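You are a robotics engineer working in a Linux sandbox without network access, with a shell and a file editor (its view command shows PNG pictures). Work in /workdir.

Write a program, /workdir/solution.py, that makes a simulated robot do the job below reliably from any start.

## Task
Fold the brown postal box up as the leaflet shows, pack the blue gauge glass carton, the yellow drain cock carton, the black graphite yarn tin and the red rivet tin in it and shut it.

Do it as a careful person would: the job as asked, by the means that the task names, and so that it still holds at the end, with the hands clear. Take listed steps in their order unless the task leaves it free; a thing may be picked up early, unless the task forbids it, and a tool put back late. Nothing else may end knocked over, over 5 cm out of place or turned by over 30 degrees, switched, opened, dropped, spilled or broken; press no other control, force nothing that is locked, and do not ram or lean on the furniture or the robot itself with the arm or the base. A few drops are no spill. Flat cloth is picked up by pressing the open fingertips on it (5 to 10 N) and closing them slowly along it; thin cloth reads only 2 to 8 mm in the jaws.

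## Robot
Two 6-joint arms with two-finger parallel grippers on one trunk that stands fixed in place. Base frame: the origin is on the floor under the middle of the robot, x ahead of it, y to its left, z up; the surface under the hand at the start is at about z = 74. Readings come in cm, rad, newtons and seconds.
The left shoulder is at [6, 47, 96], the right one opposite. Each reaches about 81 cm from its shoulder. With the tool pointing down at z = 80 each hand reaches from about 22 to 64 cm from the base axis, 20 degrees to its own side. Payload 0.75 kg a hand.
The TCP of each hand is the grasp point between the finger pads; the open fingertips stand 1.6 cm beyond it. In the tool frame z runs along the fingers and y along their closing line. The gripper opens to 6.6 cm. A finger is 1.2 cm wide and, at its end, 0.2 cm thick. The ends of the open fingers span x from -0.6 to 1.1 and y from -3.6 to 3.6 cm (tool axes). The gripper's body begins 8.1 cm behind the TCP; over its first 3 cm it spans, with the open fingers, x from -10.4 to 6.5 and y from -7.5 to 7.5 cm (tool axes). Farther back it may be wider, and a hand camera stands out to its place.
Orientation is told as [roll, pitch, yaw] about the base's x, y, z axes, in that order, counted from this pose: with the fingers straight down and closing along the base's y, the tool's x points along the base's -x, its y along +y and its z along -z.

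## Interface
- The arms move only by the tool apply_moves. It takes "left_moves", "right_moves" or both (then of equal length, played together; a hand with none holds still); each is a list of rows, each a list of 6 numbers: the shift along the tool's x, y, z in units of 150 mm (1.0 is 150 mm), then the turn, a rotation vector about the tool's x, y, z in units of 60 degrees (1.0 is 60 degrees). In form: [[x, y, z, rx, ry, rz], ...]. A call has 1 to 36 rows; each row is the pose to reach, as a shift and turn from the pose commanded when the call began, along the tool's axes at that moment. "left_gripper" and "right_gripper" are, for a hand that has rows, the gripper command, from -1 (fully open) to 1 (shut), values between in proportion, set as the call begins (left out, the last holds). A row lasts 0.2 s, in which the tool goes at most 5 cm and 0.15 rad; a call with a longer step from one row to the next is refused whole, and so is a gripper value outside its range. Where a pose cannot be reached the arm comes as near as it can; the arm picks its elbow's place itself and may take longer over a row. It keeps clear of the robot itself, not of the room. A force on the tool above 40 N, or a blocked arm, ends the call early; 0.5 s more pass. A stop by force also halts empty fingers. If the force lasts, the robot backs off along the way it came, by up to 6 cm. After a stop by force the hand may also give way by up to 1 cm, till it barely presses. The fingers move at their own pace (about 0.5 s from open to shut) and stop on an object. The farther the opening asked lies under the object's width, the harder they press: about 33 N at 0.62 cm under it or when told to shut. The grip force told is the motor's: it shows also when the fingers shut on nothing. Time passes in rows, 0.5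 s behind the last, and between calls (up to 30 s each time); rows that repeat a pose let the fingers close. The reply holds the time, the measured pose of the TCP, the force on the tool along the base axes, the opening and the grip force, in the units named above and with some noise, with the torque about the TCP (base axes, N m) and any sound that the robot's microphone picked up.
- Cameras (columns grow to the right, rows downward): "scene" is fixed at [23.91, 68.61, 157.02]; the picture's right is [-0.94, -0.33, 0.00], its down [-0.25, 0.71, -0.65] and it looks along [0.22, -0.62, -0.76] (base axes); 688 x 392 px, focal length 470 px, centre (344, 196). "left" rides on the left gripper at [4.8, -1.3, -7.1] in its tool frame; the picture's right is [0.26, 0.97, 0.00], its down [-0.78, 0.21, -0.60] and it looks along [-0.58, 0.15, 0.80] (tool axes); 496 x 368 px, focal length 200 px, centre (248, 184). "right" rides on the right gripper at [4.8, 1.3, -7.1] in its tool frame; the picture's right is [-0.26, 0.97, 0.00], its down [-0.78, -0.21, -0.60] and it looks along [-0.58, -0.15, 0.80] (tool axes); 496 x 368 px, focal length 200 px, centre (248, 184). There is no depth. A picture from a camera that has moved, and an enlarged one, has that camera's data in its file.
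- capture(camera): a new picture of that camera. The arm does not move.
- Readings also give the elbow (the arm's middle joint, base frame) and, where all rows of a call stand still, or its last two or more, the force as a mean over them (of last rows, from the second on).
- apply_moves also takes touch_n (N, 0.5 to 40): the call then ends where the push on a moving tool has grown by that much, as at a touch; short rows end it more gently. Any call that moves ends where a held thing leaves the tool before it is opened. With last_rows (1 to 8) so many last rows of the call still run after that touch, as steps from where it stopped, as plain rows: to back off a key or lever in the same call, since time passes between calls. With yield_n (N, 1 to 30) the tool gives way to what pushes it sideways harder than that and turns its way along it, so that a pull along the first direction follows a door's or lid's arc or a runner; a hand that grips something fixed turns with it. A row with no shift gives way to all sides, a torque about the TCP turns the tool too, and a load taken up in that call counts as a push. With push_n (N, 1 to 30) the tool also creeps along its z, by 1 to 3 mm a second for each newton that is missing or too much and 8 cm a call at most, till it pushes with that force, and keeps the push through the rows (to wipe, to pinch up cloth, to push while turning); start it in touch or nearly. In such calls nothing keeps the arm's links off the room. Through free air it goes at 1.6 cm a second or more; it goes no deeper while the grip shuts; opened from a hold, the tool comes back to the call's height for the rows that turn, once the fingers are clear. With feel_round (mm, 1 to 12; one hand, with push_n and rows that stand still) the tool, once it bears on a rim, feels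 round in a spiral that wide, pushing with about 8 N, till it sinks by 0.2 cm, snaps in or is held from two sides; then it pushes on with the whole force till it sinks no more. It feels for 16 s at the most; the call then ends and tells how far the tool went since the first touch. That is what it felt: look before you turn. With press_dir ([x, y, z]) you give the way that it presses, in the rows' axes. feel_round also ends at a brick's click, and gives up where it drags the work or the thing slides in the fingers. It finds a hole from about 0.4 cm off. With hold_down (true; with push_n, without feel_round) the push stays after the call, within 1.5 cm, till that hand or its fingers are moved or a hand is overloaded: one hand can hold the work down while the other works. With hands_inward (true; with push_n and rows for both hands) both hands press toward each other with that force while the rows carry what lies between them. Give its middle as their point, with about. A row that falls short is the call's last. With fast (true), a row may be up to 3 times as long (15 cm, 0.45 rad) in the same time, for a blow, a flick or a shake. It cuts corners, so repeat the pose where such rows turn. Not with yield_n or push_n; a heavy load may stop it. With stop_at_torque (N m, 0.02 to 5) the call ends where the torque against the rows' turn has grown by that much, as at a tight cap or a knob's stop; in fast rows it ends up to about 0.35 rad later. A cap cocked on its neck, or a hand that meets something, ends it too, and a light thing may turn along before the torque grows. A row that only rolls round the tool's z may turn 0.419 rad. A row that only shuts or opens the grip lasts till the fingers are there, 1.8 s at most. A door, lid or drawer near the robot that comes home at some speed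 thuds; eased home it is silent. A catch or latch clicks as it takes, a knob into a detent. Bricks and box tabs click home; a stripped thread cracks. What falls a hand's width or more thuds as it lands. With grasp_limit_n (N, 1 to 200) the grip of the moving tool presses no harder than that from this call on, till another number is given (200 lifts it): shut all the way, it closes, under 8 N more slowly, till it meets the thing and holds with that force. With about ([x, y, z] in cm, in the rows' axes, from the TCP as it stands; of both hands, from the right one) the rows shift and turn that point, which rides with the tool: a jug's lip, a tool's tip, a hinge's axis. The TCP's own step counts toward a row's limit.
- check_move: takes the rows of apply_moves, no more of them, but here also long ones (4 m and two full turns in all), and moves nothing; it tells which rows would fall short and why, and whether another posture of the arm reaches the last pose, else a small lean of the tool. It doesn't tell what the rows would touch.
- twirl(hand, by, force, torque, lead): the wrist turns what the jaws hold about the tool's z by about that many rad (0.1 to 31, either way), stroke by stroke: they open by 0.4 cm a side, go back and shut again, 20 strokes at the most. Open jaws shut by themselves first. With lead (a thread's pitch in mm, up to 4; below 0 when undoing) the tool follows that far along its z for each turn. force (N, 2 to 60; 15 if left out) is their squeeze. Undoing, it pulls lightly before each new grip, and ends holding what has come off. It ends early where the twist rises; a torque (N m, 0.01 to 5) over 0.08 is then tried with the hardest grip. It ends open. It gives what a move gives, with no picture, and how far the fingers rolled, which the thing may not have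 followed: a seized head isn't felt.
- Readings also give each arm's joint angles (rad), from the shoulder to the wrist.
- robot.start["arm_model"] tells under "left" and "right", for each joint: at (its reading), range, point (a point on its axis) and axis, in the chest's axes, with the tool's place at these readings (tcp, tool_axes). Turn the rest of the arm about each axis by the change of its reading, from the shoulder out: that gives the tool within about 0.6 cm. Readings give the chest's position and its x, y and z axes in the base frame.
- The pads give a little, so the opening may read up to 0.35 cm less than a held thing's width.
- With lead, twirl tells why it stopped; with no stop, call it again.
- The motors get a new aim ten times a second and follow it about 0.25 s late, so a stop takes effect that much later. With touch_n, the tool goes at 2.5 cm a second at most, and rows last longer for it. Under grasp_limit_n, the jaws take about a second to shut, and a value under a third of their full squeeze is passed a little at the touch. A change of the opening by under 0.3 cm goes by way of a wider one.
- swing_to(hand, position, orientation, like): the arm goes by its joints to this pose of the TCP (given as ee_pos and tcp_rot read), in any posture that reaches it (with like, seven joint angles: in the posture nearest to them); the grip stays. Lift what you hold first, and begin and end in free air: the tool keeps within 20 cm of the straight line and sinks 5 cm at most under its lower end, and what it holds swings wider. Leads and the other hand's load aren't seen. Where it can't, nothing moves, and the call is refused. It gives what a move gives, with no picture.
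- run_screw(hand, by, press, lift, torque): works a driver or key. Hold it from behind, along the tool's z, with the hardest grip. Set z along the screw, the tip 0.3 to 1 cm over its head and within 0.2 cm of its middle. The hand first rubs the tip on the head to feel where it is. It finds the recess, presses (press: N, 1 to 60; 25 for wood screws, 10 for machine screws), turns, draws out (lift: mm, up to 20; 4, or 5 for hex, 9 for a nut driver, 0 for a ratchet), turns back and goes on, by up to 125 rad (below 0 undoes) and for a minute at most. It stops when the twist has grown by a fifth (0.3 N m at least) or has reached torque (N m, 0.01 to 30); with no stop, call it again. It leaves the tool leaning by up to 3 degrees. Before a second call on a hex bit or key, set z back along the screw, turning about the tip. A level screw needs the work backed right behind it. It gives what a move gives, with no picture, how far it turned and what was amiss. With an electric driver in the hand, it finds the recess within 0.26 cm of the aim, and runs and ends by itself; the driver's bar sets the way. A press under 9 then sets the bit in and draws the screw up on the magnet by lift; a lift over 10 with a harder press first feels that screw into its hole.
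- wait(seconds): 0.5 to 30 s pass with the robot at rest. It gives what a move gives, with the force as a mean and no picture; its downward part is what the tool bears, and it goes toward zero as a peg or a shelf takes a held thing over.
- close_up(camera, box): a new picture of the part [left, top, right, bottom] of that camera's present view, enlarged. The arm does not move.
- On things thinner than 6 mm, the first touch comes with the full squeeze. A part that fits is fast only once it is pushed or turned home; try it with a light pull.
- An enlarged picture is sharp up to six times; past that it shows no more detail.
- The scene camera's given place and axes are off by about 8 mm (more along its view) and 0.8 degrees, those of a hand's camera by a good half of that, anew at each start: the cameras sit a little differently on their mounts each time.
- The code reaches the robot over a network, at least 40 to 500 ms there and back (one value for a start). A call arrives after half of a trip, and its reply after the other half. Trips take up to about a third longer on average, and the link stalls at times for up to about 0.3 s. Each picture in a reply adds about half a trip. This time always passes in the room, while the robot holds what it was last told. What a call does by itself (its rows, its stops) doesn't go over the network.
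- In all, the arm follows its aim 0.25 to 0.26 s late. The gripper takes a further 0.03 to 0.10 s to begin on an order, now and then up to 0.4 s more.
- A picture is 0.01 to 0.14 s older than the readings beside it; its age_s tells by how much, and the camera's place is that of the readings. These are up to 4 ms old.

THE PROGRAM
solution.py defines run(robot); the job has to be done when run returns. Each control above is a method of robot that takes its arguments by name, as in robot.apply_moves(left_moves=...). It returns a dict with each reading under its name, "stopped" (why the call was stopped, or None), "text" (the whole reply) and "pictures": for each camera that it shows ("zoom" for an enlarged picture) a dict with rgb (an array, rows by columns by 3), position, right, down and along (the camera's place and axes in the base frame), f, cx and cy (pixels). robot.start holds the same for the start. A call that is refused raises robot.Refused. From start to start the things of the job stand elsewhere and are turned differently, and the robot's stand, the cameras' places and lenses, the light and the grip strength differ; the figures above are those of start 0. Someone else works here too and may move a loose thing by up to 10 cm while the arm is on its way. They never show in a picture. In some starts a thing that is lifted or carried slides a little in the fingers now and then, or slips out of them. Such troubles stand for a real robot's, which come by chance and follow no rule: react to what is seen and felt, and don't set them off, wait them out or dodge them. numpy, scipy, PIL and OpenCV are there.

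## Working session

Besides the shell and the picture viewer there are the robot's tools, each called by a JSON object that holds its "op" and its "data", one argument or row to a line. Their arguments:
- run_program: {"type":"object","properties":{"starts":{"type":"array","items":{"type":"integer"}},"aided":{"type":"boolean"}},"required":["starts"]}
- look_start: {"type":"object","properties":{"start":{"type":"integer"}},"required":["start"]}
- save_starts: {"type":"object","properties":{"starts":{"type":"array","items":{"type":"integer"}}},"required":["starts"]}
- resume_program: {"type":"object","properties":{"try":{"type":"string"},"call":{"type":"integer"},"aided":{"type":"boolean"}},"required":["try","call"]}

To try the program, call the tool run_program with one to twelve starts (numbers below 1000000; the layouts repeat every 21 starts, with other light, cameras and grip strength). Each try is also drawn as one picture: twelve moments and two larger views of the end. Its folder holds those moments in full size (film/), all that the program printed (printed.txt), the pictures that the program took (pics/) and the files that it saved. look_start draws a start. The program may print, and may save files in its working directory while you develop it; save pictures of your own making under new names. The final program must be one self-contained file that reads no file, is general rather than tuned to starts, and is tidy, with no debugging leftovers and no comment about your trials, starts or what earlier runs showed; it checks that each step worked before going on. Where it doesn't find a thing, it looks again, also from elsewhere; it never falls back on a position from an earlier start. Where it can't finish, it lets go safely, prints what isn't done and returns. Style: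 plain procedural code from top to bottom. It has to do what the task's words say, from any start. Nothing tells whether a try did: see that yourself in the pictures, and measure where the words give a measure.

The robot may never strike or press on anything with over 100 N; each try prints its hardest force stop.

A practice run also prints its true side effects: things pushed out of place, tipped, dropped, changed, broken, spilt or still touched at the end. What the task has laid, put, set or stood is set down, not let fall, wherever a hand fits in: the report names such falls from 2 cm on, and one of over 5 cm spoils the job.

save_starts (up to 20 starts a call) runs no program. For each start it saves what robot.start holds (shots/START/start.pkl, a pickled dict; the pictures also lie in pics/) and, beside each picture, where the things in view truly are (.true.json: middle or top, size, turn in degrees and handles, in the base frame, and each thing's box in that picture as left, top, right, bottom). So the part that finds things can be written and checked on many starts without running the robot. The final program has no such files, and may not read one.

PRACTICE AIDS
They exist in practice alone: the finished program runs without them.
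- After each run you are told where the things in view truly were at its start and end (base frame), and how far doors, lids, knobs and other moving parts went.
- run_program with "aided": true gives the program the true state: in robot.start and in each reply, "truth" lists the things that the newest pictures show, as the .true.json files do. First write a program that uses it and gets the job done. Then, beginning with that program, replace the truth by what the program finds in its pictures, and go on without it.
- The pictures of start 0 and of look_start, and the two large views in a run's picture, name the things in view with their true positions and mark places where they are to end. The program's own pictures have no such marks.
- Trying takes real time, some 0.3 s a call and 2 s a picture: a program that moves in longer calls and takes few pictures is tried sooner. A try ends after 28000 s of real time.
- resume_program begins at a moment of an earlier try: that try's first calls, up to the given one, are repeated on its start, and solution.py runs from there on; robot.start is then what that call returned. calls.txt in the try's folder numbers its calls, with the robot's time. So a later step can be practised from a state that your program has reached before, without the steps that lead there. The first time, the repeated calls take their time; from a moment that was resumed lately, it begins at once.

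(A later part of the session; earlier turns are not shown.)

{"op": "run_program", "data": {
  "starts": [0]
}}

```text
start 0: the program ran to its end; ended at 5 s after 12 calls; force stops 0; side effects: none; picture: runs/003_start0/film.png
truly, at the start (base frame, cm): brown postal box middle [35.5, 17.5, 74.1], turned -90.0 degrees; blue gauge glass carton middle [42.8, -9.0, 76.0], turned -85.0 degrees; brown postal box inside top [35.7, 17.5, 74.3], turned -90.0 degrees; yellow drain cock carton middle [31.1, -9.5, 76.0], turned -85.0 degrees; black graphite yarn tin middle [43.6, -18.1, 75.9], turned -85.0 degrees; red rivet tin middle [31.9, -18.7, 75.9], turned -85.0 degrees; order board middle [36.9, -13.3, 74.5], turned -85.0 degrees; brown postal box front wall middle [25.5, 17.5, 74.1], turned to -0.0 degrees (shut 90.0, open 0.0); brown postal box wall top middle [22.7, 17.6, 74.1], turned to -0.0 degrees (shut 90.0, open 0.0); brown postal box right side middle [35.4, 4.9, 74.1], turned to 0.0 degrees (shut 90.0, open 0.0); brown postal box inner wall middle [20.0, 17.6, 74.1], turned to -0.0 degrees (shut 90.0, open 0.0); brown postal box right front ear middle [25.2, 5.0, 74.1], turned to -0.0 degrees (shut 90.0, open 0.0); brown postal box back wall middle [45.6, 17.4, 74.1], turned to -0.0 degrees (shut 90.0, open 0.0); brown postal box left side middle [35.7, 30.0, 74.1], turned to 0.0 degrees (shut 90.0, open 0.0); brown postal box left front ear middle [25.4, 30.1, 74.1], turned to -0.0 degrees (shut 90.0, open 0.0); brown postal box right back ear middle [45.5, 4.8, 74.1], turned to 0.0 degrees (shut 90.0, open 0.0)
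truly, at the end (base frame, cm): brown postal box middle [35.5, 17.5, 74.1], turned -90.0 degrees; blue gauge glass carton middle [42.8, -9.0, 76.0], turned -85.0 degrees; brown postal box inside top [35.7, 17.5, 74.3], turned -90.0 degrees; yellow drain cock carton middle [31.1, -9.5, 76.0], turned -85.0 degrees; black graphite yarn tin middle [43.6, -18.1, 75.9], turned -85.0 degrees; red rivet tin middle [31.9, -18.7, 75.9], turned -85.0 degrees; order board middle [36.9, -13.3, 74.5], turned -85.0 degrees; brown postal box front wall middle [25.5, 17.5, 74.1], turned to -0.0 degrees (shut 90.0, open 0.0); brown postal box wall top middle [22.7, 17.6, 74.1], turned to -0.0 degrees (shut 90.0, open 0.0); brown postal box right side middle [35.4, 4.9, 74.1], turned to 0.0 degrees (shut 90.0, open 0.0); brown postal box inner wall middle [20.0, 17.6, 74.1], turned to -0.0 degrees (shut 90.0, open 0.0); brown postal box right front ear middle [25.2, 5.0, 74.1], turned to -0.0 degrees (shut 90.0, open 0.0); brown postal box back wall middle [45.6, 17.4, 74.1], turned to -0.0 degrees (shut 90.0, open 0.0); brown postal box left side middle [35.7, 30.0, 74.1], turned to 0.0 degrees (shut 90.0, open 0.0); brown postal box left front ear middle [25.4, 30.1, 74.1], turned to -0.0 degrees (shut 90.0, open 0.0); brown postal box right back ear middle [45.5, 4.8, 74.1], turned to 0.0 degrees (shut 90.0, open 0.0)
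truly, parts that move: brown postal box front wall turns from 90 (shut) to 0 (open) degrees: -0 at the start, -0 to -0 on the way, -0 at the end; brown postal box wall top turns from 90 (shut) to 0 (open) degrees: -0 at the start, -0 to -0 on the way, -0 at the end; brown postal box right side turns from 90 (shut) to 0 (open) degrees: 0 at the start, 0 to 0 on the way, 0 at the end; brown postal box inner wall turns from 90 (shut) to 0 (open) degrees: -0 at the start, -0 to -0 on the way, -0 at the end; brown postal box right front ear turns from 90 (shut) to 0 (open) degrees: -0 at the start, -0 to -0 on the way, -0 at the end; brown postal box back wall turns from 90 (shut) to 0 (open) degrees: -0 at the start, -0 to -0 on the way, -0 at the end; brown postal box left side turns from 90 (shut) to 0 (open) degrees: 0 at the start, 0 to 0 on the way, 0 at the end; brown postal box left front ear turns from 90 (shut) to 0 (open) degrees: -0 at the start, -0 to -0 on the way, -0 at the end
```

```bash
cd /workdir; ls runs/003_start0 . 
```

```text
.:
pics
runs
shots
solution.py
start0

runs/003_start0:
calls.txt
film
film.png
leaflet.png
pics
printed.txt
solution.py
```

View /workdir/runs/003_start0/leaflet.png

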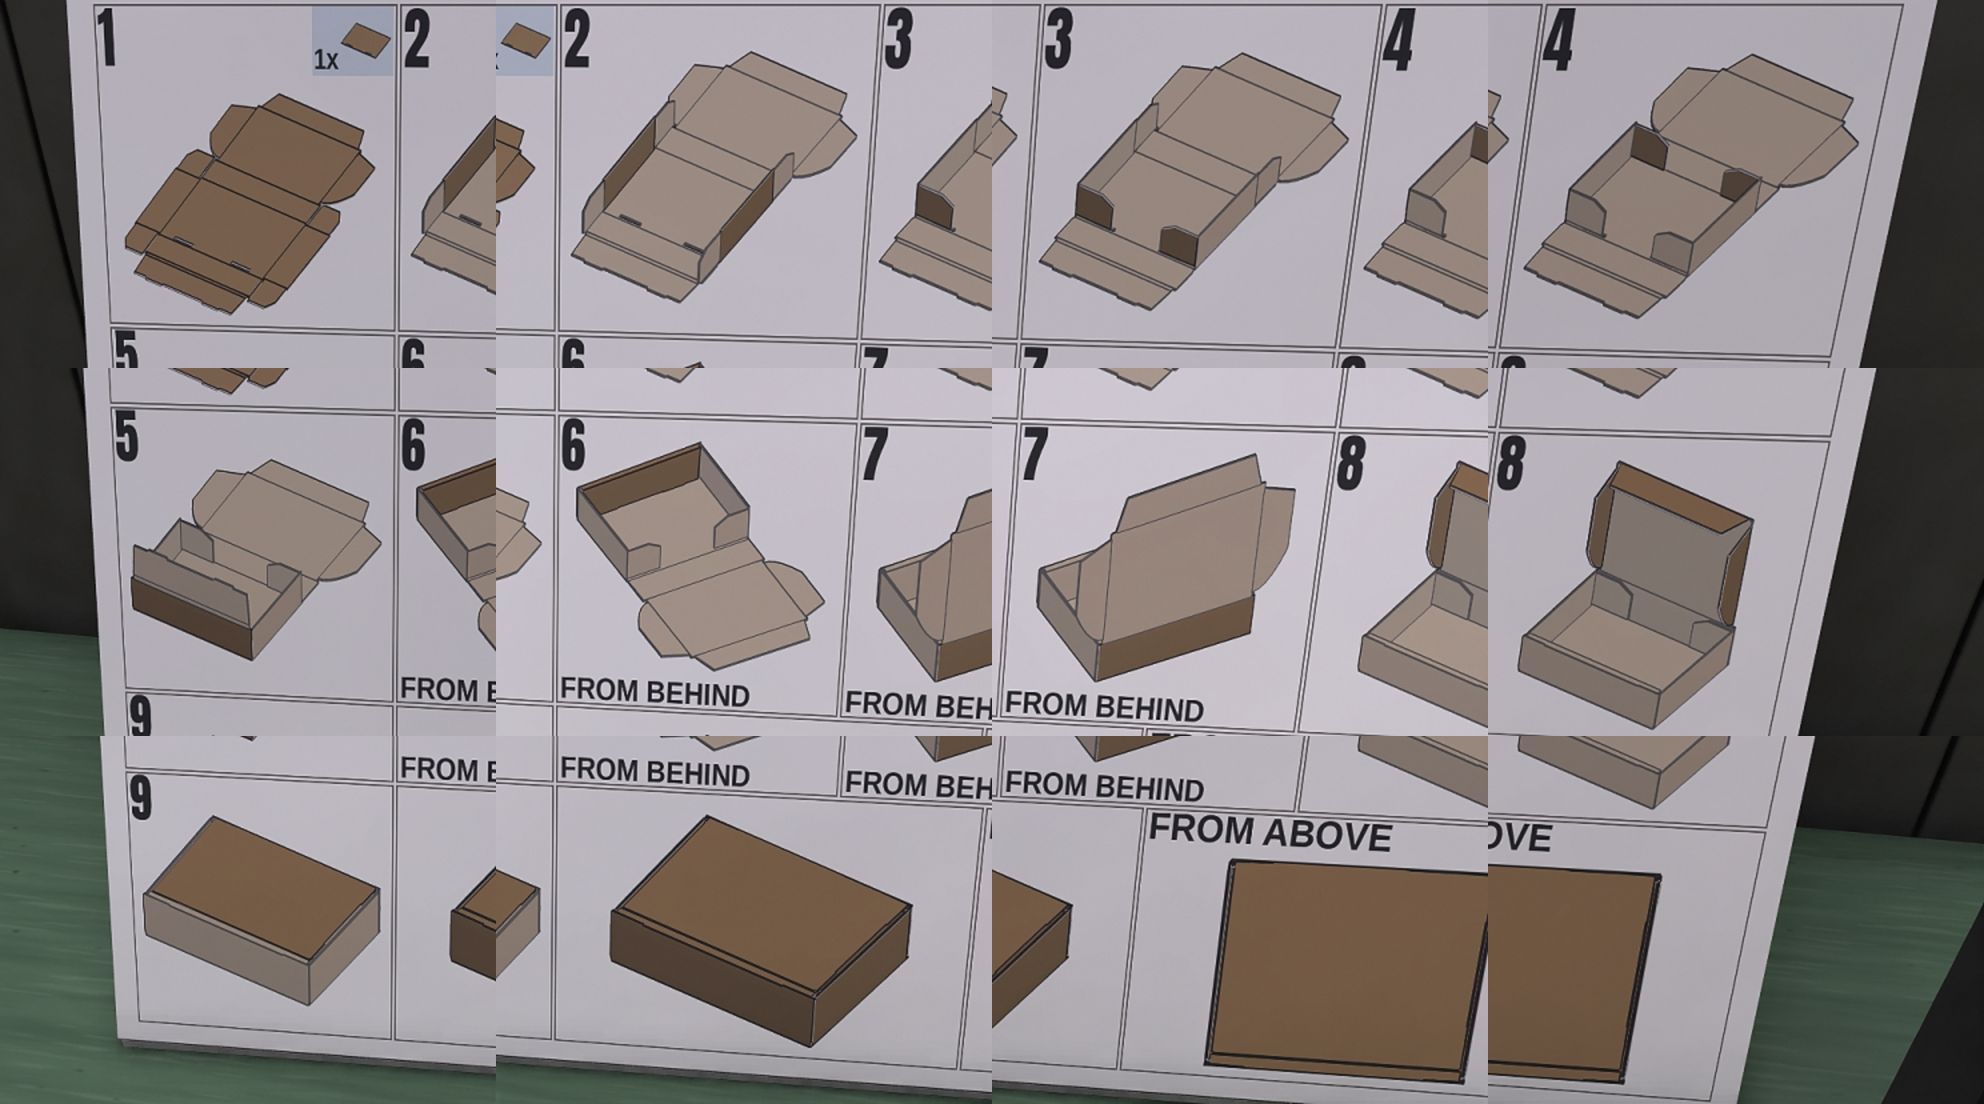

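View /tmp/all0.png

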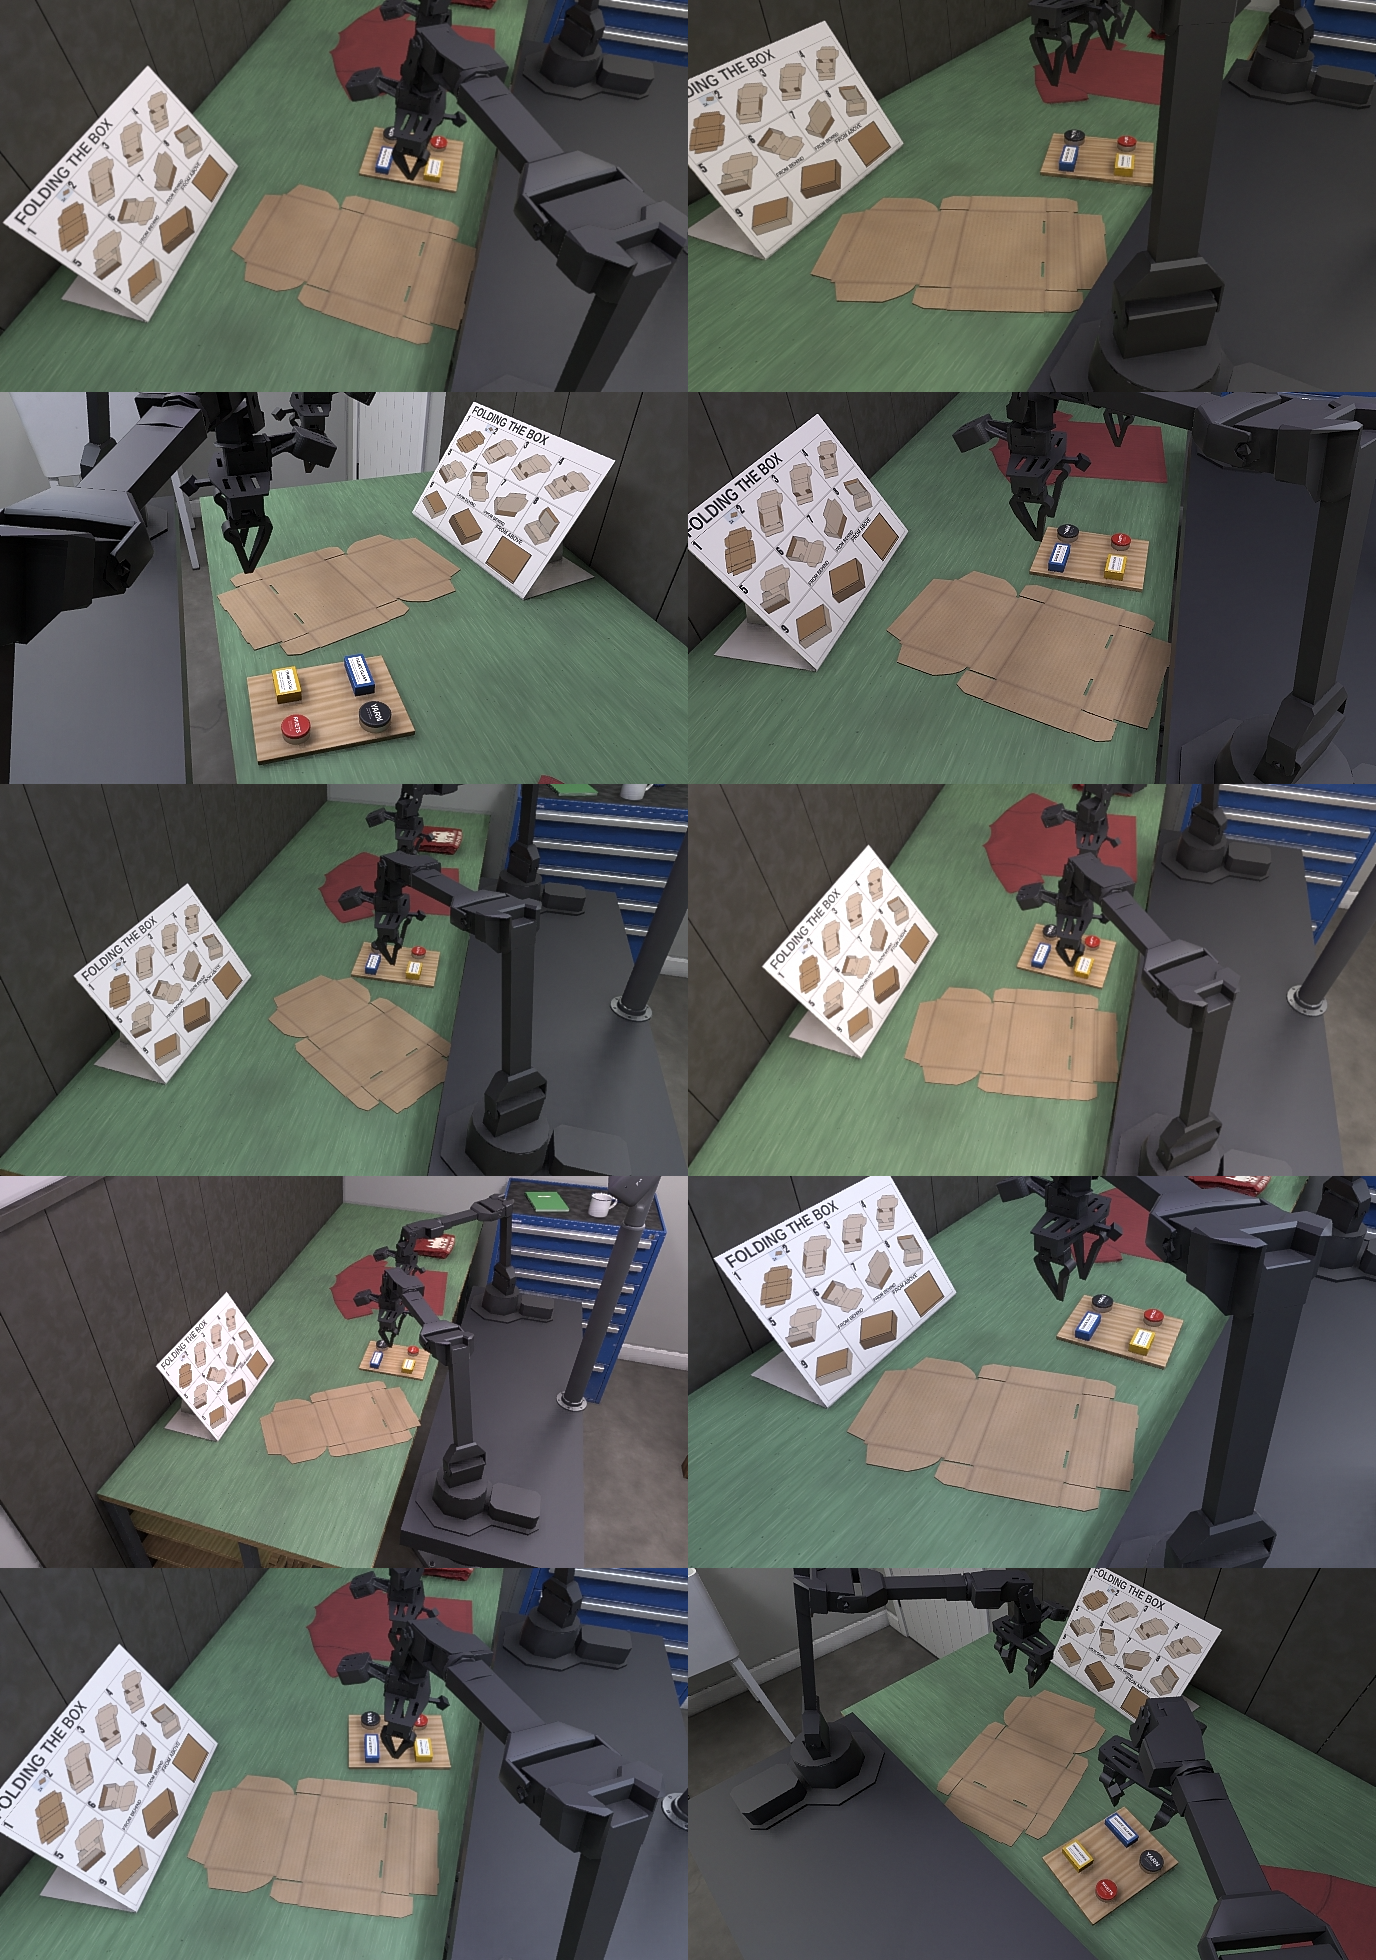

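View /tmp/all1.png

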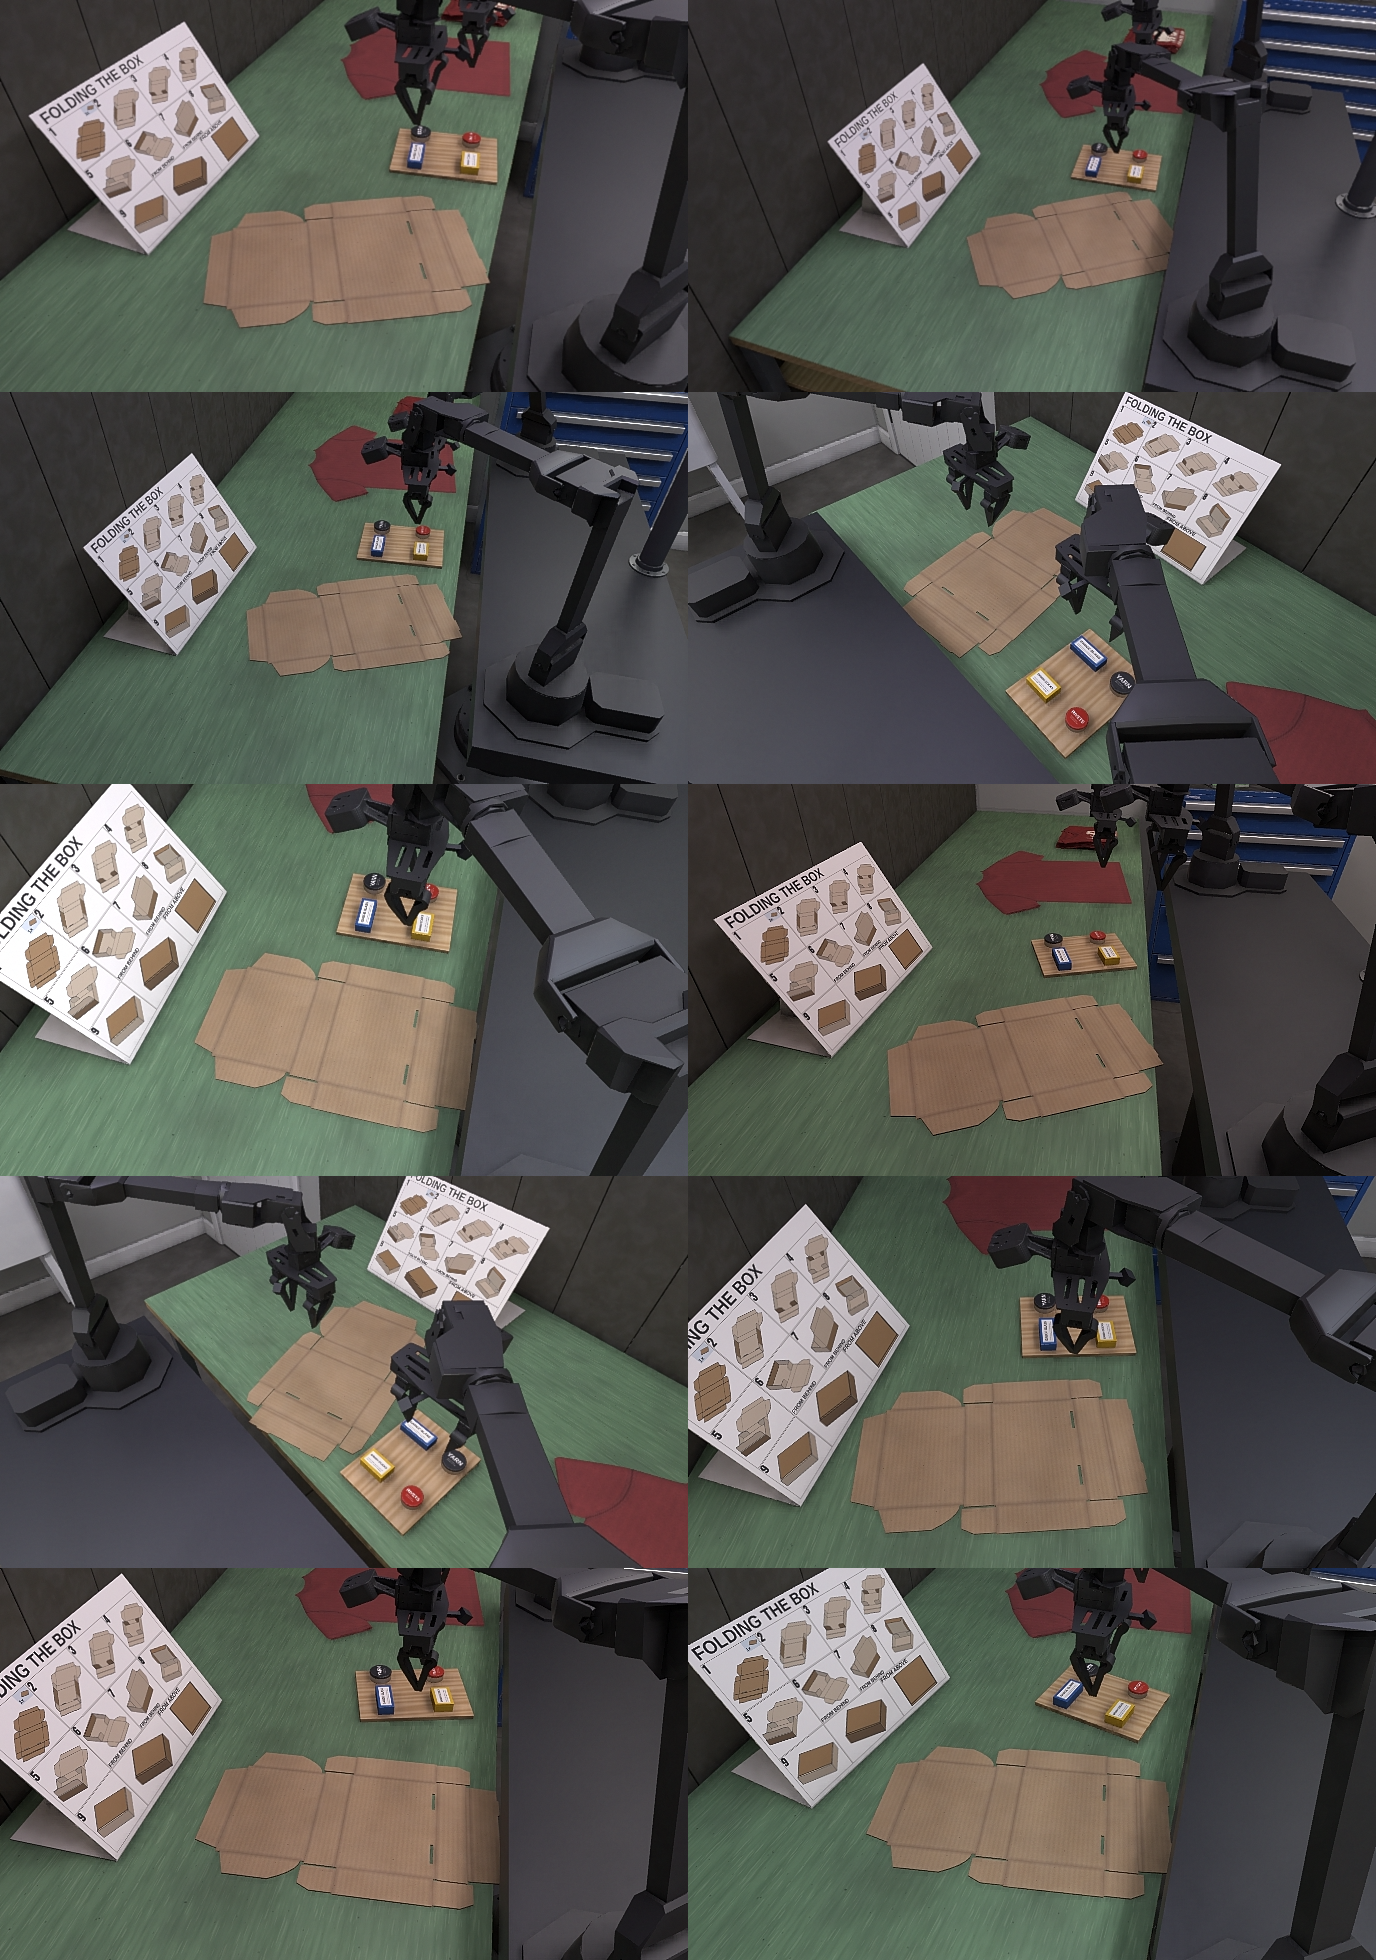

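```bash
cd /workdir; python3 - <<'E'
import pickle,numpy as np,json,glob,collections
acc=collections.defaultdict(list)
for s in range(20):
    t0=json.load(open(f'shots/{s}/pics/000_scene.true.json'))['things']
    b=[o for o in t0 if o['name']=='brown postal box'][0]
    c=np.array(b['centre'])
    for cam in('scene','left','right'):
        t=json.load(open(f'shots/{s}/pics/000_{cam}.true.json'))['things']
        for o in t:
            if 'pivot' in o:
                # precise yaw from pivots
                P={q['name']:np.array(q['pivot']) for q in t0 if 'pivot' in q}
                a=np.radians(b['yaw']+90)
                R=np.array([[np.cos(a),-np.sin(a),0],[np.sin(a),np.cos(a),0],[0,0,1]])
                acc[o['name']].append(np.r_[R.T@(np.array(o['pivot'])-c),R.T@(np.array(o['centre'])-c),R.T@(np.array(o['handles'][0])-c) if 'handles' in o else [0,0,0],R.T@o['axis'],o['shut_open']])
            else: acc[o['name']].append(np.zeros(1))
np.set_printoptions(precision=2,suppress=True,linewidth=200)
for k,v in acc.items(): print(k,len(v),np.mean(v,0))
d=pickle.load(open('shots/0/start.pkl','rb')); print(d.keys()); print({k:type(v) for k,v in d['pictures']['scene'].items()})
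E
python3 -c "import mujoco" ; pip list 2>/dev/null
```

```text
brown postal box 60 [0.]
blue gauge glass carton 60 [0.]
brown postal box inside 60 [0.]
yellow drain cock carton 60 [0.]
black graphite yarn tin 60 [0.]
red rivet tin 60 [0.]
order board 60 [0.]
brown postal box front wall 60 [ -7.66  -0.     0.   -10.08  -0.01   0.     0.     0.     0.     0.     1.     0.    90.     0.  ]
brown postal box wall top 57 [-12.47   0.01   0.   -12.82  -0.01   0.     0.     0.     0.     0.     1.     0.    90.     0.  ]
brown postal box right side 60 [  0.01 -10.16   0.     0.01 -12.57   0.     0.     0.     0.    -1.     0.     0.    90.     0.  ]
brown postal box inner wall 54 [-13.14  -0.     0.   -15.51  -0.01   0.   -17.07  -0.     0.     0.     1.     0.    90.     0.  ]
brown postal box right front ear 51 [ -7.33 -12.62   0.   -10.25 -12.55   0.   -12.54 -12.12   0.     0.     1.     0.    90.     0.  ]
brown postal box back wall 60 [ 7.66 -0.01  0.   10.08  0.01  0.    0.    0.    0.   -0.   -1.    0.   90.    0.  ]
brown postal box left side 60 [-0.02 10.15  0.    0.   12.56  0.    0.    0.    0.    1.   -0.    0.   90.    0.  ]
brown postal box left front ear 51 [ -7.32  12.63   0.   -10.24  12.54   0.   -12.52  11.58   0.     0.     1.     0.    90.     0.  ]
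brown postal box right back ear 51 [  7.33 -12.61   0.    10.03 -12.55   0.    12.08 -12.11   0.    -0.    -1.     0.    90.     0.  ]
brown postal box left back ear 15 [ 7.31 12.6   0.   10.02 12.55  0.   12.06 11.6   0.    0.   -1.    0.   90.    0.  ]
brown postal box lid 12 [12.47  0.07  0.   19.67  0.09  0.    0.    0.    0.    0.01 -1.    0.   90.    0.  ]
brown postal box left lid wing 3 [19.62  9.79  0.   19.86 11.6   0.   21.03 13.02  0.    1.    0.01  0.   90.    0.  ]
brown postal box right lid wing 6 [ 19.71  -9.65   0.    19.99 -11.49   0.    21.11 -12.88   0.    -1.    -0.     0.    90.     0.  ]
dict_keys(['stopped', 'text', 'clock', 'left_ee_pos', 'left_tcp_rot', 'left_contact_force', 'left_torque', 'left_gripper_width', 'left_grip_force', 'left_joint angles', 'left_elbow', 'right_ee_pos', 'right_tcp_rot', 'right_contact_force', 'right_torque', 'right_gripper_width', 'right_grip_force', 'right_joint angles', 'right_elbow', 'chest position', 'chest axes', 'pictures', 'arm_model'])
{'position': <class 'numpy.ndarray'>, 'right': <class 'numpy.ndarray'>, 'down': <class 'numpy.ndarray'>, 'along': <class 'numpy.ndarray'>, 'f': <class 'float'>, 'cx': <class 'float'>, 'cy': <class 'float'>, 'age_s': <class 'float'>, 'rgb': <class 'numpy.ndarray'>}
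```

```bash
cd /workdir; cat > solution.py <<'E'
import numpy as np, time, os, sys
from PIL import Image
def run(robot):
    print([m for m in dir(robot) if not m.startswith('_')])
    t=time.time()
    r=robot.apply_moves(left_moves=[[0,0,0.1*i,0,0,0] for i in range(1,4)])
    print(time.time()-t, r['text'], r.keys(), r['pictures'].keys())
    t=time.time()
    r=robot.apply_moves(left_moves=[[0,0.2*i,0,0,0,0] for i in range(1,6)]+[[0,1.0,0,0,0,0]]*2,left_gripper=1)
    print(time.time()-t, r['text'], r.keys(), r['pictures'].keys())
    r=robot.check_move(left_moves=[[0,0,0,0,1.0,0],[0,0,1,0,1,0],[-5,0,1,0,1,0]])
    print(r['text'],r.keys())
    r=robot.wait(seconds=1)
    print(r['text'],r.keys())
    r=robot.capture(camera='left')
    print(r['text'],r.keys())
    r=robot.swing_to(hand='left',position=[40,45,100],orientation=[0,0,0])
    print(r['text'],r.keys())
    for b in ([220,170,490,360],[230,180,350,290],[290,180,410,250],[380,190,490,270],[380,270,490,350],[280,250,390,330],[220,230,330,300]):
        r=robot.close_up(camera='scene',box=b)
E
```

```text
(no output)
```

{"op": "run_program", "data": {
  "starts": [0]
}}

```text
start 0: the program ran to its end; ended at 10 s after 13 calls; force stops 0; side effects: none; picture: runs/004_start0/film.png
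truly, at the start (base frame, cm): brown postal box middle [35.5, 17.5, 74.1], turned -90.0 degrees; blue gauge glass carton middle [42.8, -9.0, 76.0], turned -85.0 degrees; brown postal box inside top [35.7, 17.5, 74.3], turned -90.0 degrees; yellow drain cock carton middle [31.1, -9.5, 76.0], turned -85.0 degrees; black graphite yarn tin middle [43.6, -18.1, 75.9], turned -85.0 degrees; red rivet tin middle [31.9, -18.7, 75.9], turned -85.0 degrees; order board middle [36.9, -13.3, 74.5], turned -85.0 degrees; brown postal box front wall middle [25.5, 17.5, 74.1], turned to -0.0 degrees (shut 90.0, open 0.0); brown postal box wall top middle [22.7, 17.6, 74.1], turned to -0.0 degrees (shut 90.0, open 0.0); brown postal box right side middle [35.4, 4.9, 74.1], turned to 0.0 degrees (shut 90.0, open 0.0); brown postal box inner wall middle [20.0, 17.6, 74.1], turned to -0.0 degrees (shut 90.0, open 0.0); brown postal box right front ear middle [25.2, 5.0, 74.1], turned to -0.0 degrees (shut 90.0, open 0.0); brown postal box back wall middle [45.6, 17.4, 74.1], turned to -0.0 degrees (shut 90.0, open 0.0); brown postal box left side middle [35.7, 30.0, 74.1], turned to 0.0 degrees (shut 90.0, open 0.0); brown postal box left front ear middle [25.4, 30.1, 74.1], turned to -0.0 degrees (shut 90.0, open 0.0); brown postal box right back ear middle [45.5, 4.8, 74.1], turned to 0.0 degrees (shut 90.0, open 0.0)
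truly, at the end (base frame, cm): brown postal box middle [35.5, 17.5, 74.1], turned -90.0 degrees; blue gauge glass carton middle [42.8, -9.0, 76.0], turned -85.0 degrees; brown postal box inside top [35.7, 17.5, 74.3], turned -90.0 degrees; yellow drain cock carton middle [31.1, -9.5, 76.0], turned -85.0 degrees; black graphite yarn tin middle [43.6, -18.1, 75.9], turned -85.0 degrees; red rivet tin middle [31.9, -18.7, 75.9], turned -85.0 degrees; order board middle [36.9, -13.3, 74.5], turned -85.0 degrees; brown postal box left side middle [35.7, 30.0, 74.1], turned to 0.0 degrees (shut 90.0, open 0.0); brown postal box left back ear middle [45.7, 29.9, 74.1], turned to 0.0 degrees (shut 90.0, open 0.0); brown postal box left front ear middle [25.4, 30.1, 74.1], turned to -0.0 degrees (shut 90.0, open 0.0); brown postal box right side middle [35.4, 4.9, 74.1], turned to 0.0 degrees (shut 90.0, open 0.0); brown postal box right back ear middle [45.5, 4.8, 74.1], turned to 0.0 degrees (shut 90.0, open 0.0); brown postal box left lid wing middle [55.6, 28.8, 74.1], turned to 0.0 degrees (shut 90.0, open 0.0); brown postal box right front ear middle [25.2, 5.0, 74.1], turned to -0.0 degrees (shut 90.0, open 0.0); brown postal box right lid wing middle [55.4, 5.8, 74.1], turned to 0.0 degrees (shut 90.0, open 0.0); brown postal box back wall middle [45.6, 17.4, 74.1], turned to -0.0 degrees (shut 90.0, open 0.0)
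truly, parts that move: brown postal box front wall turns from 90 (shut) to 0 (open) degrees: -0 at the start, -0 to -0 on the way, -0 at the end; brown postal box wall top turns from 90 (shut) to 0 (open) degrees: -0 at the start, -0 to -0 on the way, -0 at the end; brown postal box right side turns from 90 (shut) to 0 (open) degrees: 0 at the start, 0 to 0 on the way, 0 at the end; brown postal box inner wall turns from 90 (shut) to 0 (open) degrees: -0 at the start, -0 to -0 on the way, -0 at the end; brown postal box right front ear turns from 90 (shut) to 0 (open) degrees: -0 at the start, -0 to -0 on the way, -0 at the end; brown postal box back wall turns from 90 (shut) to 0 (open) degrees: -0 at the start, -0 to -0 on the way, -0 at the end; brown postal box left side turns from 90 (shut) to 0 (open) degrees: 0 at the start, 0 to 0 on the way, 0 at the end; brown postal box left front ear turns from 90 (shut) to 0 (open) degrees: -0 at the start, -0 to -0 on the way, -0 at the end
 (1 is at the shoulder); short by 63.7 cm and 0.0 rad; no clear posture reaches the last pose from here) dict_keys(['stopped', 'text', 'left hand would fall short', 'pictures'])
clock: 5.4
left_ee_pos: [31.7, 30.82, 99.21]
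left_tcp_rot: [0.01, 0.019, 0.0]
left_contact_force: [8.1, -5.2, 2.3]
left_mean force: [8.73, -5.7, 2.12]
left_torque: [0.18, 0.13, 0.03]
left_gripper_width: 0.01
left_grip_force: 26.0
left_joint angles: [0.56, -0.14, 0.0, 1.958, 0.002, 1.344, 0.559]
left_elbow: [7.6, 46.14, 126.74]
right_ee_pos: [37.21, -18.62, 97.52]
right_tcp_rot: [-0.009, 0.012, 0.005]
right_contact_force: [-1.6, -1.1, -0.1]
right_mean force: [-1.32, -0.96, -0.11]
right_torque: [-0.05, -0.05, 0.03]
right_gripper_width: 6.61
right_grip_force: 0.1
right_joint angles: [0.737, 0.248, 0.0, 1.529, 0.002, 1.381, 0.73]
right_elbow: [15.85, -38.3, 123.55]
chest position: [-0.0, 0.0, 96.0]
chest axes: [[1.0, 0.0, 0.0], [0.0, 1.0, 0.0], [0.0, 0.0, 1.0]] dict_keys(['stopped', 'text', 'clock', 'left_ee_pos', 'left_tcp_rot', 'left_contact_force', 'left_mean force', 'left_torque', 'left_gripper_width', 'left_grip_force', 'left_joint angles', 'left_elbow', 'right_ee_pos', 'right_tcp_rot', 'right_contact_force', 'right_mean force', 'right_torque', 'right_gripper_width', 'right_grip_force', 'right_joint angles', 'right_elbow', 'chest position', 'chest axes', 'pictures'])
taken dict_keys(['stopped', 'text', 'taken', 'pictures'])
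clock: 7.3
left_ee_pos: [39.6, 44.99, 99.43]
left_tcp_rot: [-0.003, 0.016, 0.0]
left_contact_force: [-9.4, 0.5, -4.5]
left_torque: [-0.03, -0.22, 0.04]
left_gripper_width: 0.01
left_grip_force: 25.7
left_joint angles: [0.058, -0.04, 0.0, 1.84, 0.003, 1.358, 0.058]
left_elbow: [10.86, 46.7, 126.31]
right_ee_pos: [37.21, -18.62, 97.52]
right_tcp_rot: [-0.009, 0.012, 0.005]
right_contact_force: [-1.2, -1.7, 0.2]
right_torque: [-0.03, -0.09, 0.03]
right_gripper_width: 6.61
right_grip_force: 0.0
right_joint angles: [0.737, 0.248, 0.0, 1.529, 0.002, 1.381, 0.73]
right_elbow: [15.85, -38.3, 123.55]
chest position: [-0.0, 0.0, 96.0]
chest axes: [[1.0, 0.0, 0.0], [0.0, 1.0, 0.0], [0.0, 0.0, 1.0]] dict_keys(['stopped', 'text', 'clock', 'left_ee_pos', 'left_tcp_rot', 'left_contact_force', 'left_torque', 'left_gripper_width', 'left_grip_force', 'left_joint angles', 'left_elbow', 'right_ee_pos', 'right_tcp_rot', 'right_contact_force', 'right_torque', 'right_gripper_width', 'right_grip_force', 'right_joint angles', 'right_elbow', 'chest position', 'chest axes', 'pictures'])
```

```bash
cd /workdir; cat runs/004_start0/printed.txt; cat runs/004_start0/calls.txt; ls runs/004_start0/pics
```

```text
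['Refused', 'start']
0.6785762310028076 clock: 1.3
left_ee_pos: [31.65, 15.69, 99.77]
left_tcp_rot: [0.003, 0.002, -0.002]
left_contact_force: [0.9, -1.1, 4.5]
left_torque: [0.12, 0.24, 0.03]
left_gripper_width: 6.61
left_grip_force: 0.1
left_joint angles: [0.885, 0.171, 0.0, 1.562, 0.0, 1.414, 0.881]
left_elbow: [12.84, 38.62, 124.44]
right_ee_pos: [37.21, -18.63, 97.51]
right_tcp_rot: [-0.009, 0.012, 0.005]
right_contact_force: [-1.7, -1.7, -0.2]
right_torque: [-0.01, -0.07, -0.03]
right_gripper_width: 6.61
right_grip_force: 0.0
right_joint angles: [0.737, 0.248, 0.0, 1.529, 0.002, 1.381, 0.73]
right_elbow: [15.85, -38.3, 123.55]
left joints allow a turn about the tool's z of: [3.84, -2.094]
chest position: [-0.0, 0.0, 96.0]
chest axes: [[1.0, 0.0, 0.0], [0.0, 1.0, 0.0], [0.0, 0.0, 1.0]] dict_keys(['stopped', 'text', 'clock', 'left_ee_pos', 'left_tcp_rot', 'left_contact_force', 'left_torque', 'left_gripper_width', 'left_grip_force', 'left_joint angles', 'left_elbow', 'right_ee_pos', 'right_tcp_rot', 'right_contact_force', 'right_torque', 'right_gripper_width', 'right_grip_force', 'right_joint angles', 'right_elbow', "left joints allow a turn about the tool's z of", 'chest position', 'chest axes', 'pictures']) dict_keys([])
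0.9868288040161133 clock: 3.4
left_ee_pos: [31.72, 30.81, 99.22]
left_tcp_rot: [0.01, 0.019, 0.0]
left_contact_force: [9.2, -6.6, 2.9]
left_mean force: [8.89, -5.85, 2.37]
left_torque: [0.19, 0.17, 0.02]
left_gripper_width: 0.01
left_grip_force: 25.8
left_joint angles: [0.56, -0.14, 0.0, 1.958, 0.002, 1.346, 0.559]
left_elbow: [7.6, 46.14, 126.74]
right_ee_pos: [37.21, -18.63, 97.51]
right_tcp_rot: [-0.009, 0.012, 0.005]
right_contact_force: [-1.7, -1.9, -0.2]
right_mean force: [-1.14, -1.08, -0.16]
right_torque: [-0.08, -0.08, 0.03]
right_gripper_width: 6.61
right_grip_force: 0.0
right_joint angles: [0.737, 0.248, 0.0, 1.529, 0.002, 1.381, 0.73]
right_elbow: [15.85, -38.3, 123.55]
left joints allow a turn about the tool's z of: [3.491, -2.443]
chest position: [-0.0, 0.0, 96.0]
chest axes: [[1.0, 0.0, 0.0], [0.0, 1.0, 0.0], [0.0, 0.0, 1.0]] dict_keys(['stopped', 'text', 'clock', 'left_ee_pos', 'left_tcp_rot', 'left_contact_force', 'left_mean force', 'left_torque', 'left_gripper_width', 'left_grip_force', 'left_joint angles', 'left_elbow', 'right_ee_pos', 'right_tcp_rot', 'right_contact_force', 'right_mean force', 'right_torque', 'right_gripper_width', 'right_grip_force', 'right_joint angles', 'right_elbow', "left joints allow a turn about the tool's z of", 'chest position', 'chest axes', 'pictures']) dict_keys([])
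left hand would fall short: row 3 (row 3: joint 5 at its end (1 is at the shoulder); short by 63.7 cm and 0.0 rad; no clear posture reaches the last pose from here) dict_keys(['stopped', 'text', 'left hand would fall short', 'pictures'])
clock: 5.4
left_ee_pos: [31.7, 30.82, 99.21]
left_tcp_rot: [0.01, 0.019, 0.0]
left_contact_force: [8.1, -5.2, 2.3]
left_mean force: [8.73, -5.7, 2.12]
left_torque: [0.18, 0.13, 0.03]
left_gripper_width: 0.01
left_grip_force: 26.0
left_joint angles: [0.56, -0.14, 0.0, 1.958, 0.002, 1.344, 0.559]
left_elbow: [7.6, 46.14, 126.74]
right_ee_pos: [37.21, -18.62, 97.52]
right_tcp_rot: [-0.009, 0.012, 0.005]
right_contact_force: [-1.6, -1.1, -0.1]
right_mean force: [-1.32, -0.96, -0.11]
right_torque: [-0.05, -0.05, 0.03]
right_gripper_width: 6.61
right_grip_force: 0.1
right_joint angles: [0.737, 0.248, 0.0, 1.529, 0.002, 1.381, 0.73]
right_elbow: [15.85, -38.3, 123.55]
chest position: [-0.0, 0.0, 96.0]
chest axes: [[1.0, 0.0, 0.0], [0.0, 1.0, 0.0], [0.0, 0.0, 1.0]] dict_keys(['stopped', 'text', 'clock', 'left_ee_pos', 'left_tcp_rot', 'left_contact_force', 'left_mean force', 'left_torque', 'left_gripper_width', 'left_grip_force', 'left_joint angles', 'left_elbow', 'right_ee_pos', 'right_tcp_rot', 'right_contact_force', 'right_mean force', 'right_torque', 'right_gripper_width', 'right_grip_force', 'right_joint angles', 'right_elbow', 'chest position', 'chest axes', 'pictures'])
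taken dict_keys(['stopped', 'text', 'taken', 'pictures'])
clock: 7.3
left_ee_pos: [39.6, 44.99, 99.43]
left_tcp_rot: [-0.003, 0.016, 0.0]
left_contact_force: [-9.4, 0.5, -4.5]
left_torque: [-0.03, -0.22, 0.04]
left_gripper_width: 0.01
left_grip_force: 25.7
left_joint angles: [0.058, -0.04, 0.0, 1.84, 0.003, 1.358, 0.058]
left_elbow: [10.86, 46.7, 126.31]
right_ee_pos: [37.21, -18.62, 97.52]
right_tcp_rot: [-0.009, 0.012, 0.005]
right_contact_force: [-1.2, -1.7, 0.2]
right_torque: [-0.03, -0.09, 0.03]
right_gripper_width: 6.61
right_grip_force: 0.0
right_joint angles: [0.737, 0.248, 0.0, 1.529, 0.002, 1.381, 0.73]
right_elbow: [15.85, -38.3, 123.55]
chest position: [-0.0, 0.0, 96.0]
chest axes: [[1.0, 0.0, 0.0], [0.0, 1.0, 0.0], [0.0, 0.0, 1.0]] dict_keys(['stopped', 'text', 'clock', 'left_ee_pos', 'left_tcp_rot', 'left_contact_force', 'left_torque', 'left_gripper_width', 'left_grip_force', 'left_joint angles', 'left_elbow', 'right_ee_pos', 'right_tcp_rot', 'right_contact_force', 'right_torque', 'right_gripper_width', 'right_grip_force', 'right_joint angles', 'right_elbow', 'chest position', 'chest axes', 'pictures'])
1 1.3 s apply_moves
2 3.4 s apply_moves
3 3.7 s check_move
4 5.4 s wait
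5 5.7 s capture
6 7.3 s swing_to
7 7.6 s close_up
8 7.9 s close_up
9 8.3 s close_up
10 8.7 s close_up
11 9.1 s close_up
12 9.4 s close_up
13 9.8 s close_up
000_left.json
000_left.png
000_right.json
000_right.png
000_scene.json
000_scene.png
006_left.json
006_left.png
008_zoom.json
008_zoom.png
009_zoom.json
009_zoom.png
010_zoom.json
010_zoom.png
011_zoom.json
011_zoom.png
012_zoom.json
012_zoom.png
013_zoom.json
013_zoom.png
014_zoom.json
014_zoom.png
```

```bash
cd /workdir; mkdir -p dev; cat > dev/rect.py <<'E'
import json,numpy as np,cv2,sys
def load(p):
    d=json.load(open(p+'.json')); d['rgb']=cv2.imread(p+'.png')
    for k in('position','right','down','along'): d[k]=np.array(d[k])
    return d
def proj(d,P):
    Q=P-d['position']; z=Q@d['along']
    return np.stack([d['cx']+d['f']*(Q@d['right'])/z,d['cy']+d['f']*(Q@d['down'])/z],-1)
def rectify(d,x0,x1,y0,y1,z,s):
    X,Y=np.meshgrid(np.arange(x0,x1,1/s),np.arange(y1,y0,-1/s))
    uv=proj(d,np.stack([X,Y,np.full_like(X,z)],-1)).astype('float32')-0.5
    return cv2.remap(d['rgb'],uv[...,0],uv[...,1],cv2.INTER_CUBIC)
E
python3 - <<'E'
import sys; sys.path.insert(0,'dev')
from rect import *
out=None
for i in range(8,15):
    d=load(f'runs/004_start0/pics/{i:03d}_zoom')
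    im=rectify(d,14,72,-2,37,74.25,26)
    if out is None: out=im
    else:
        m=cv2.erode((im.sum(2)>0).astype('uint8'),np.ones((9,9)))>0
        out[m]=im[m]
cv2.imwrite('/tmp/r.png',out)
E
```

```text
(no output)
```

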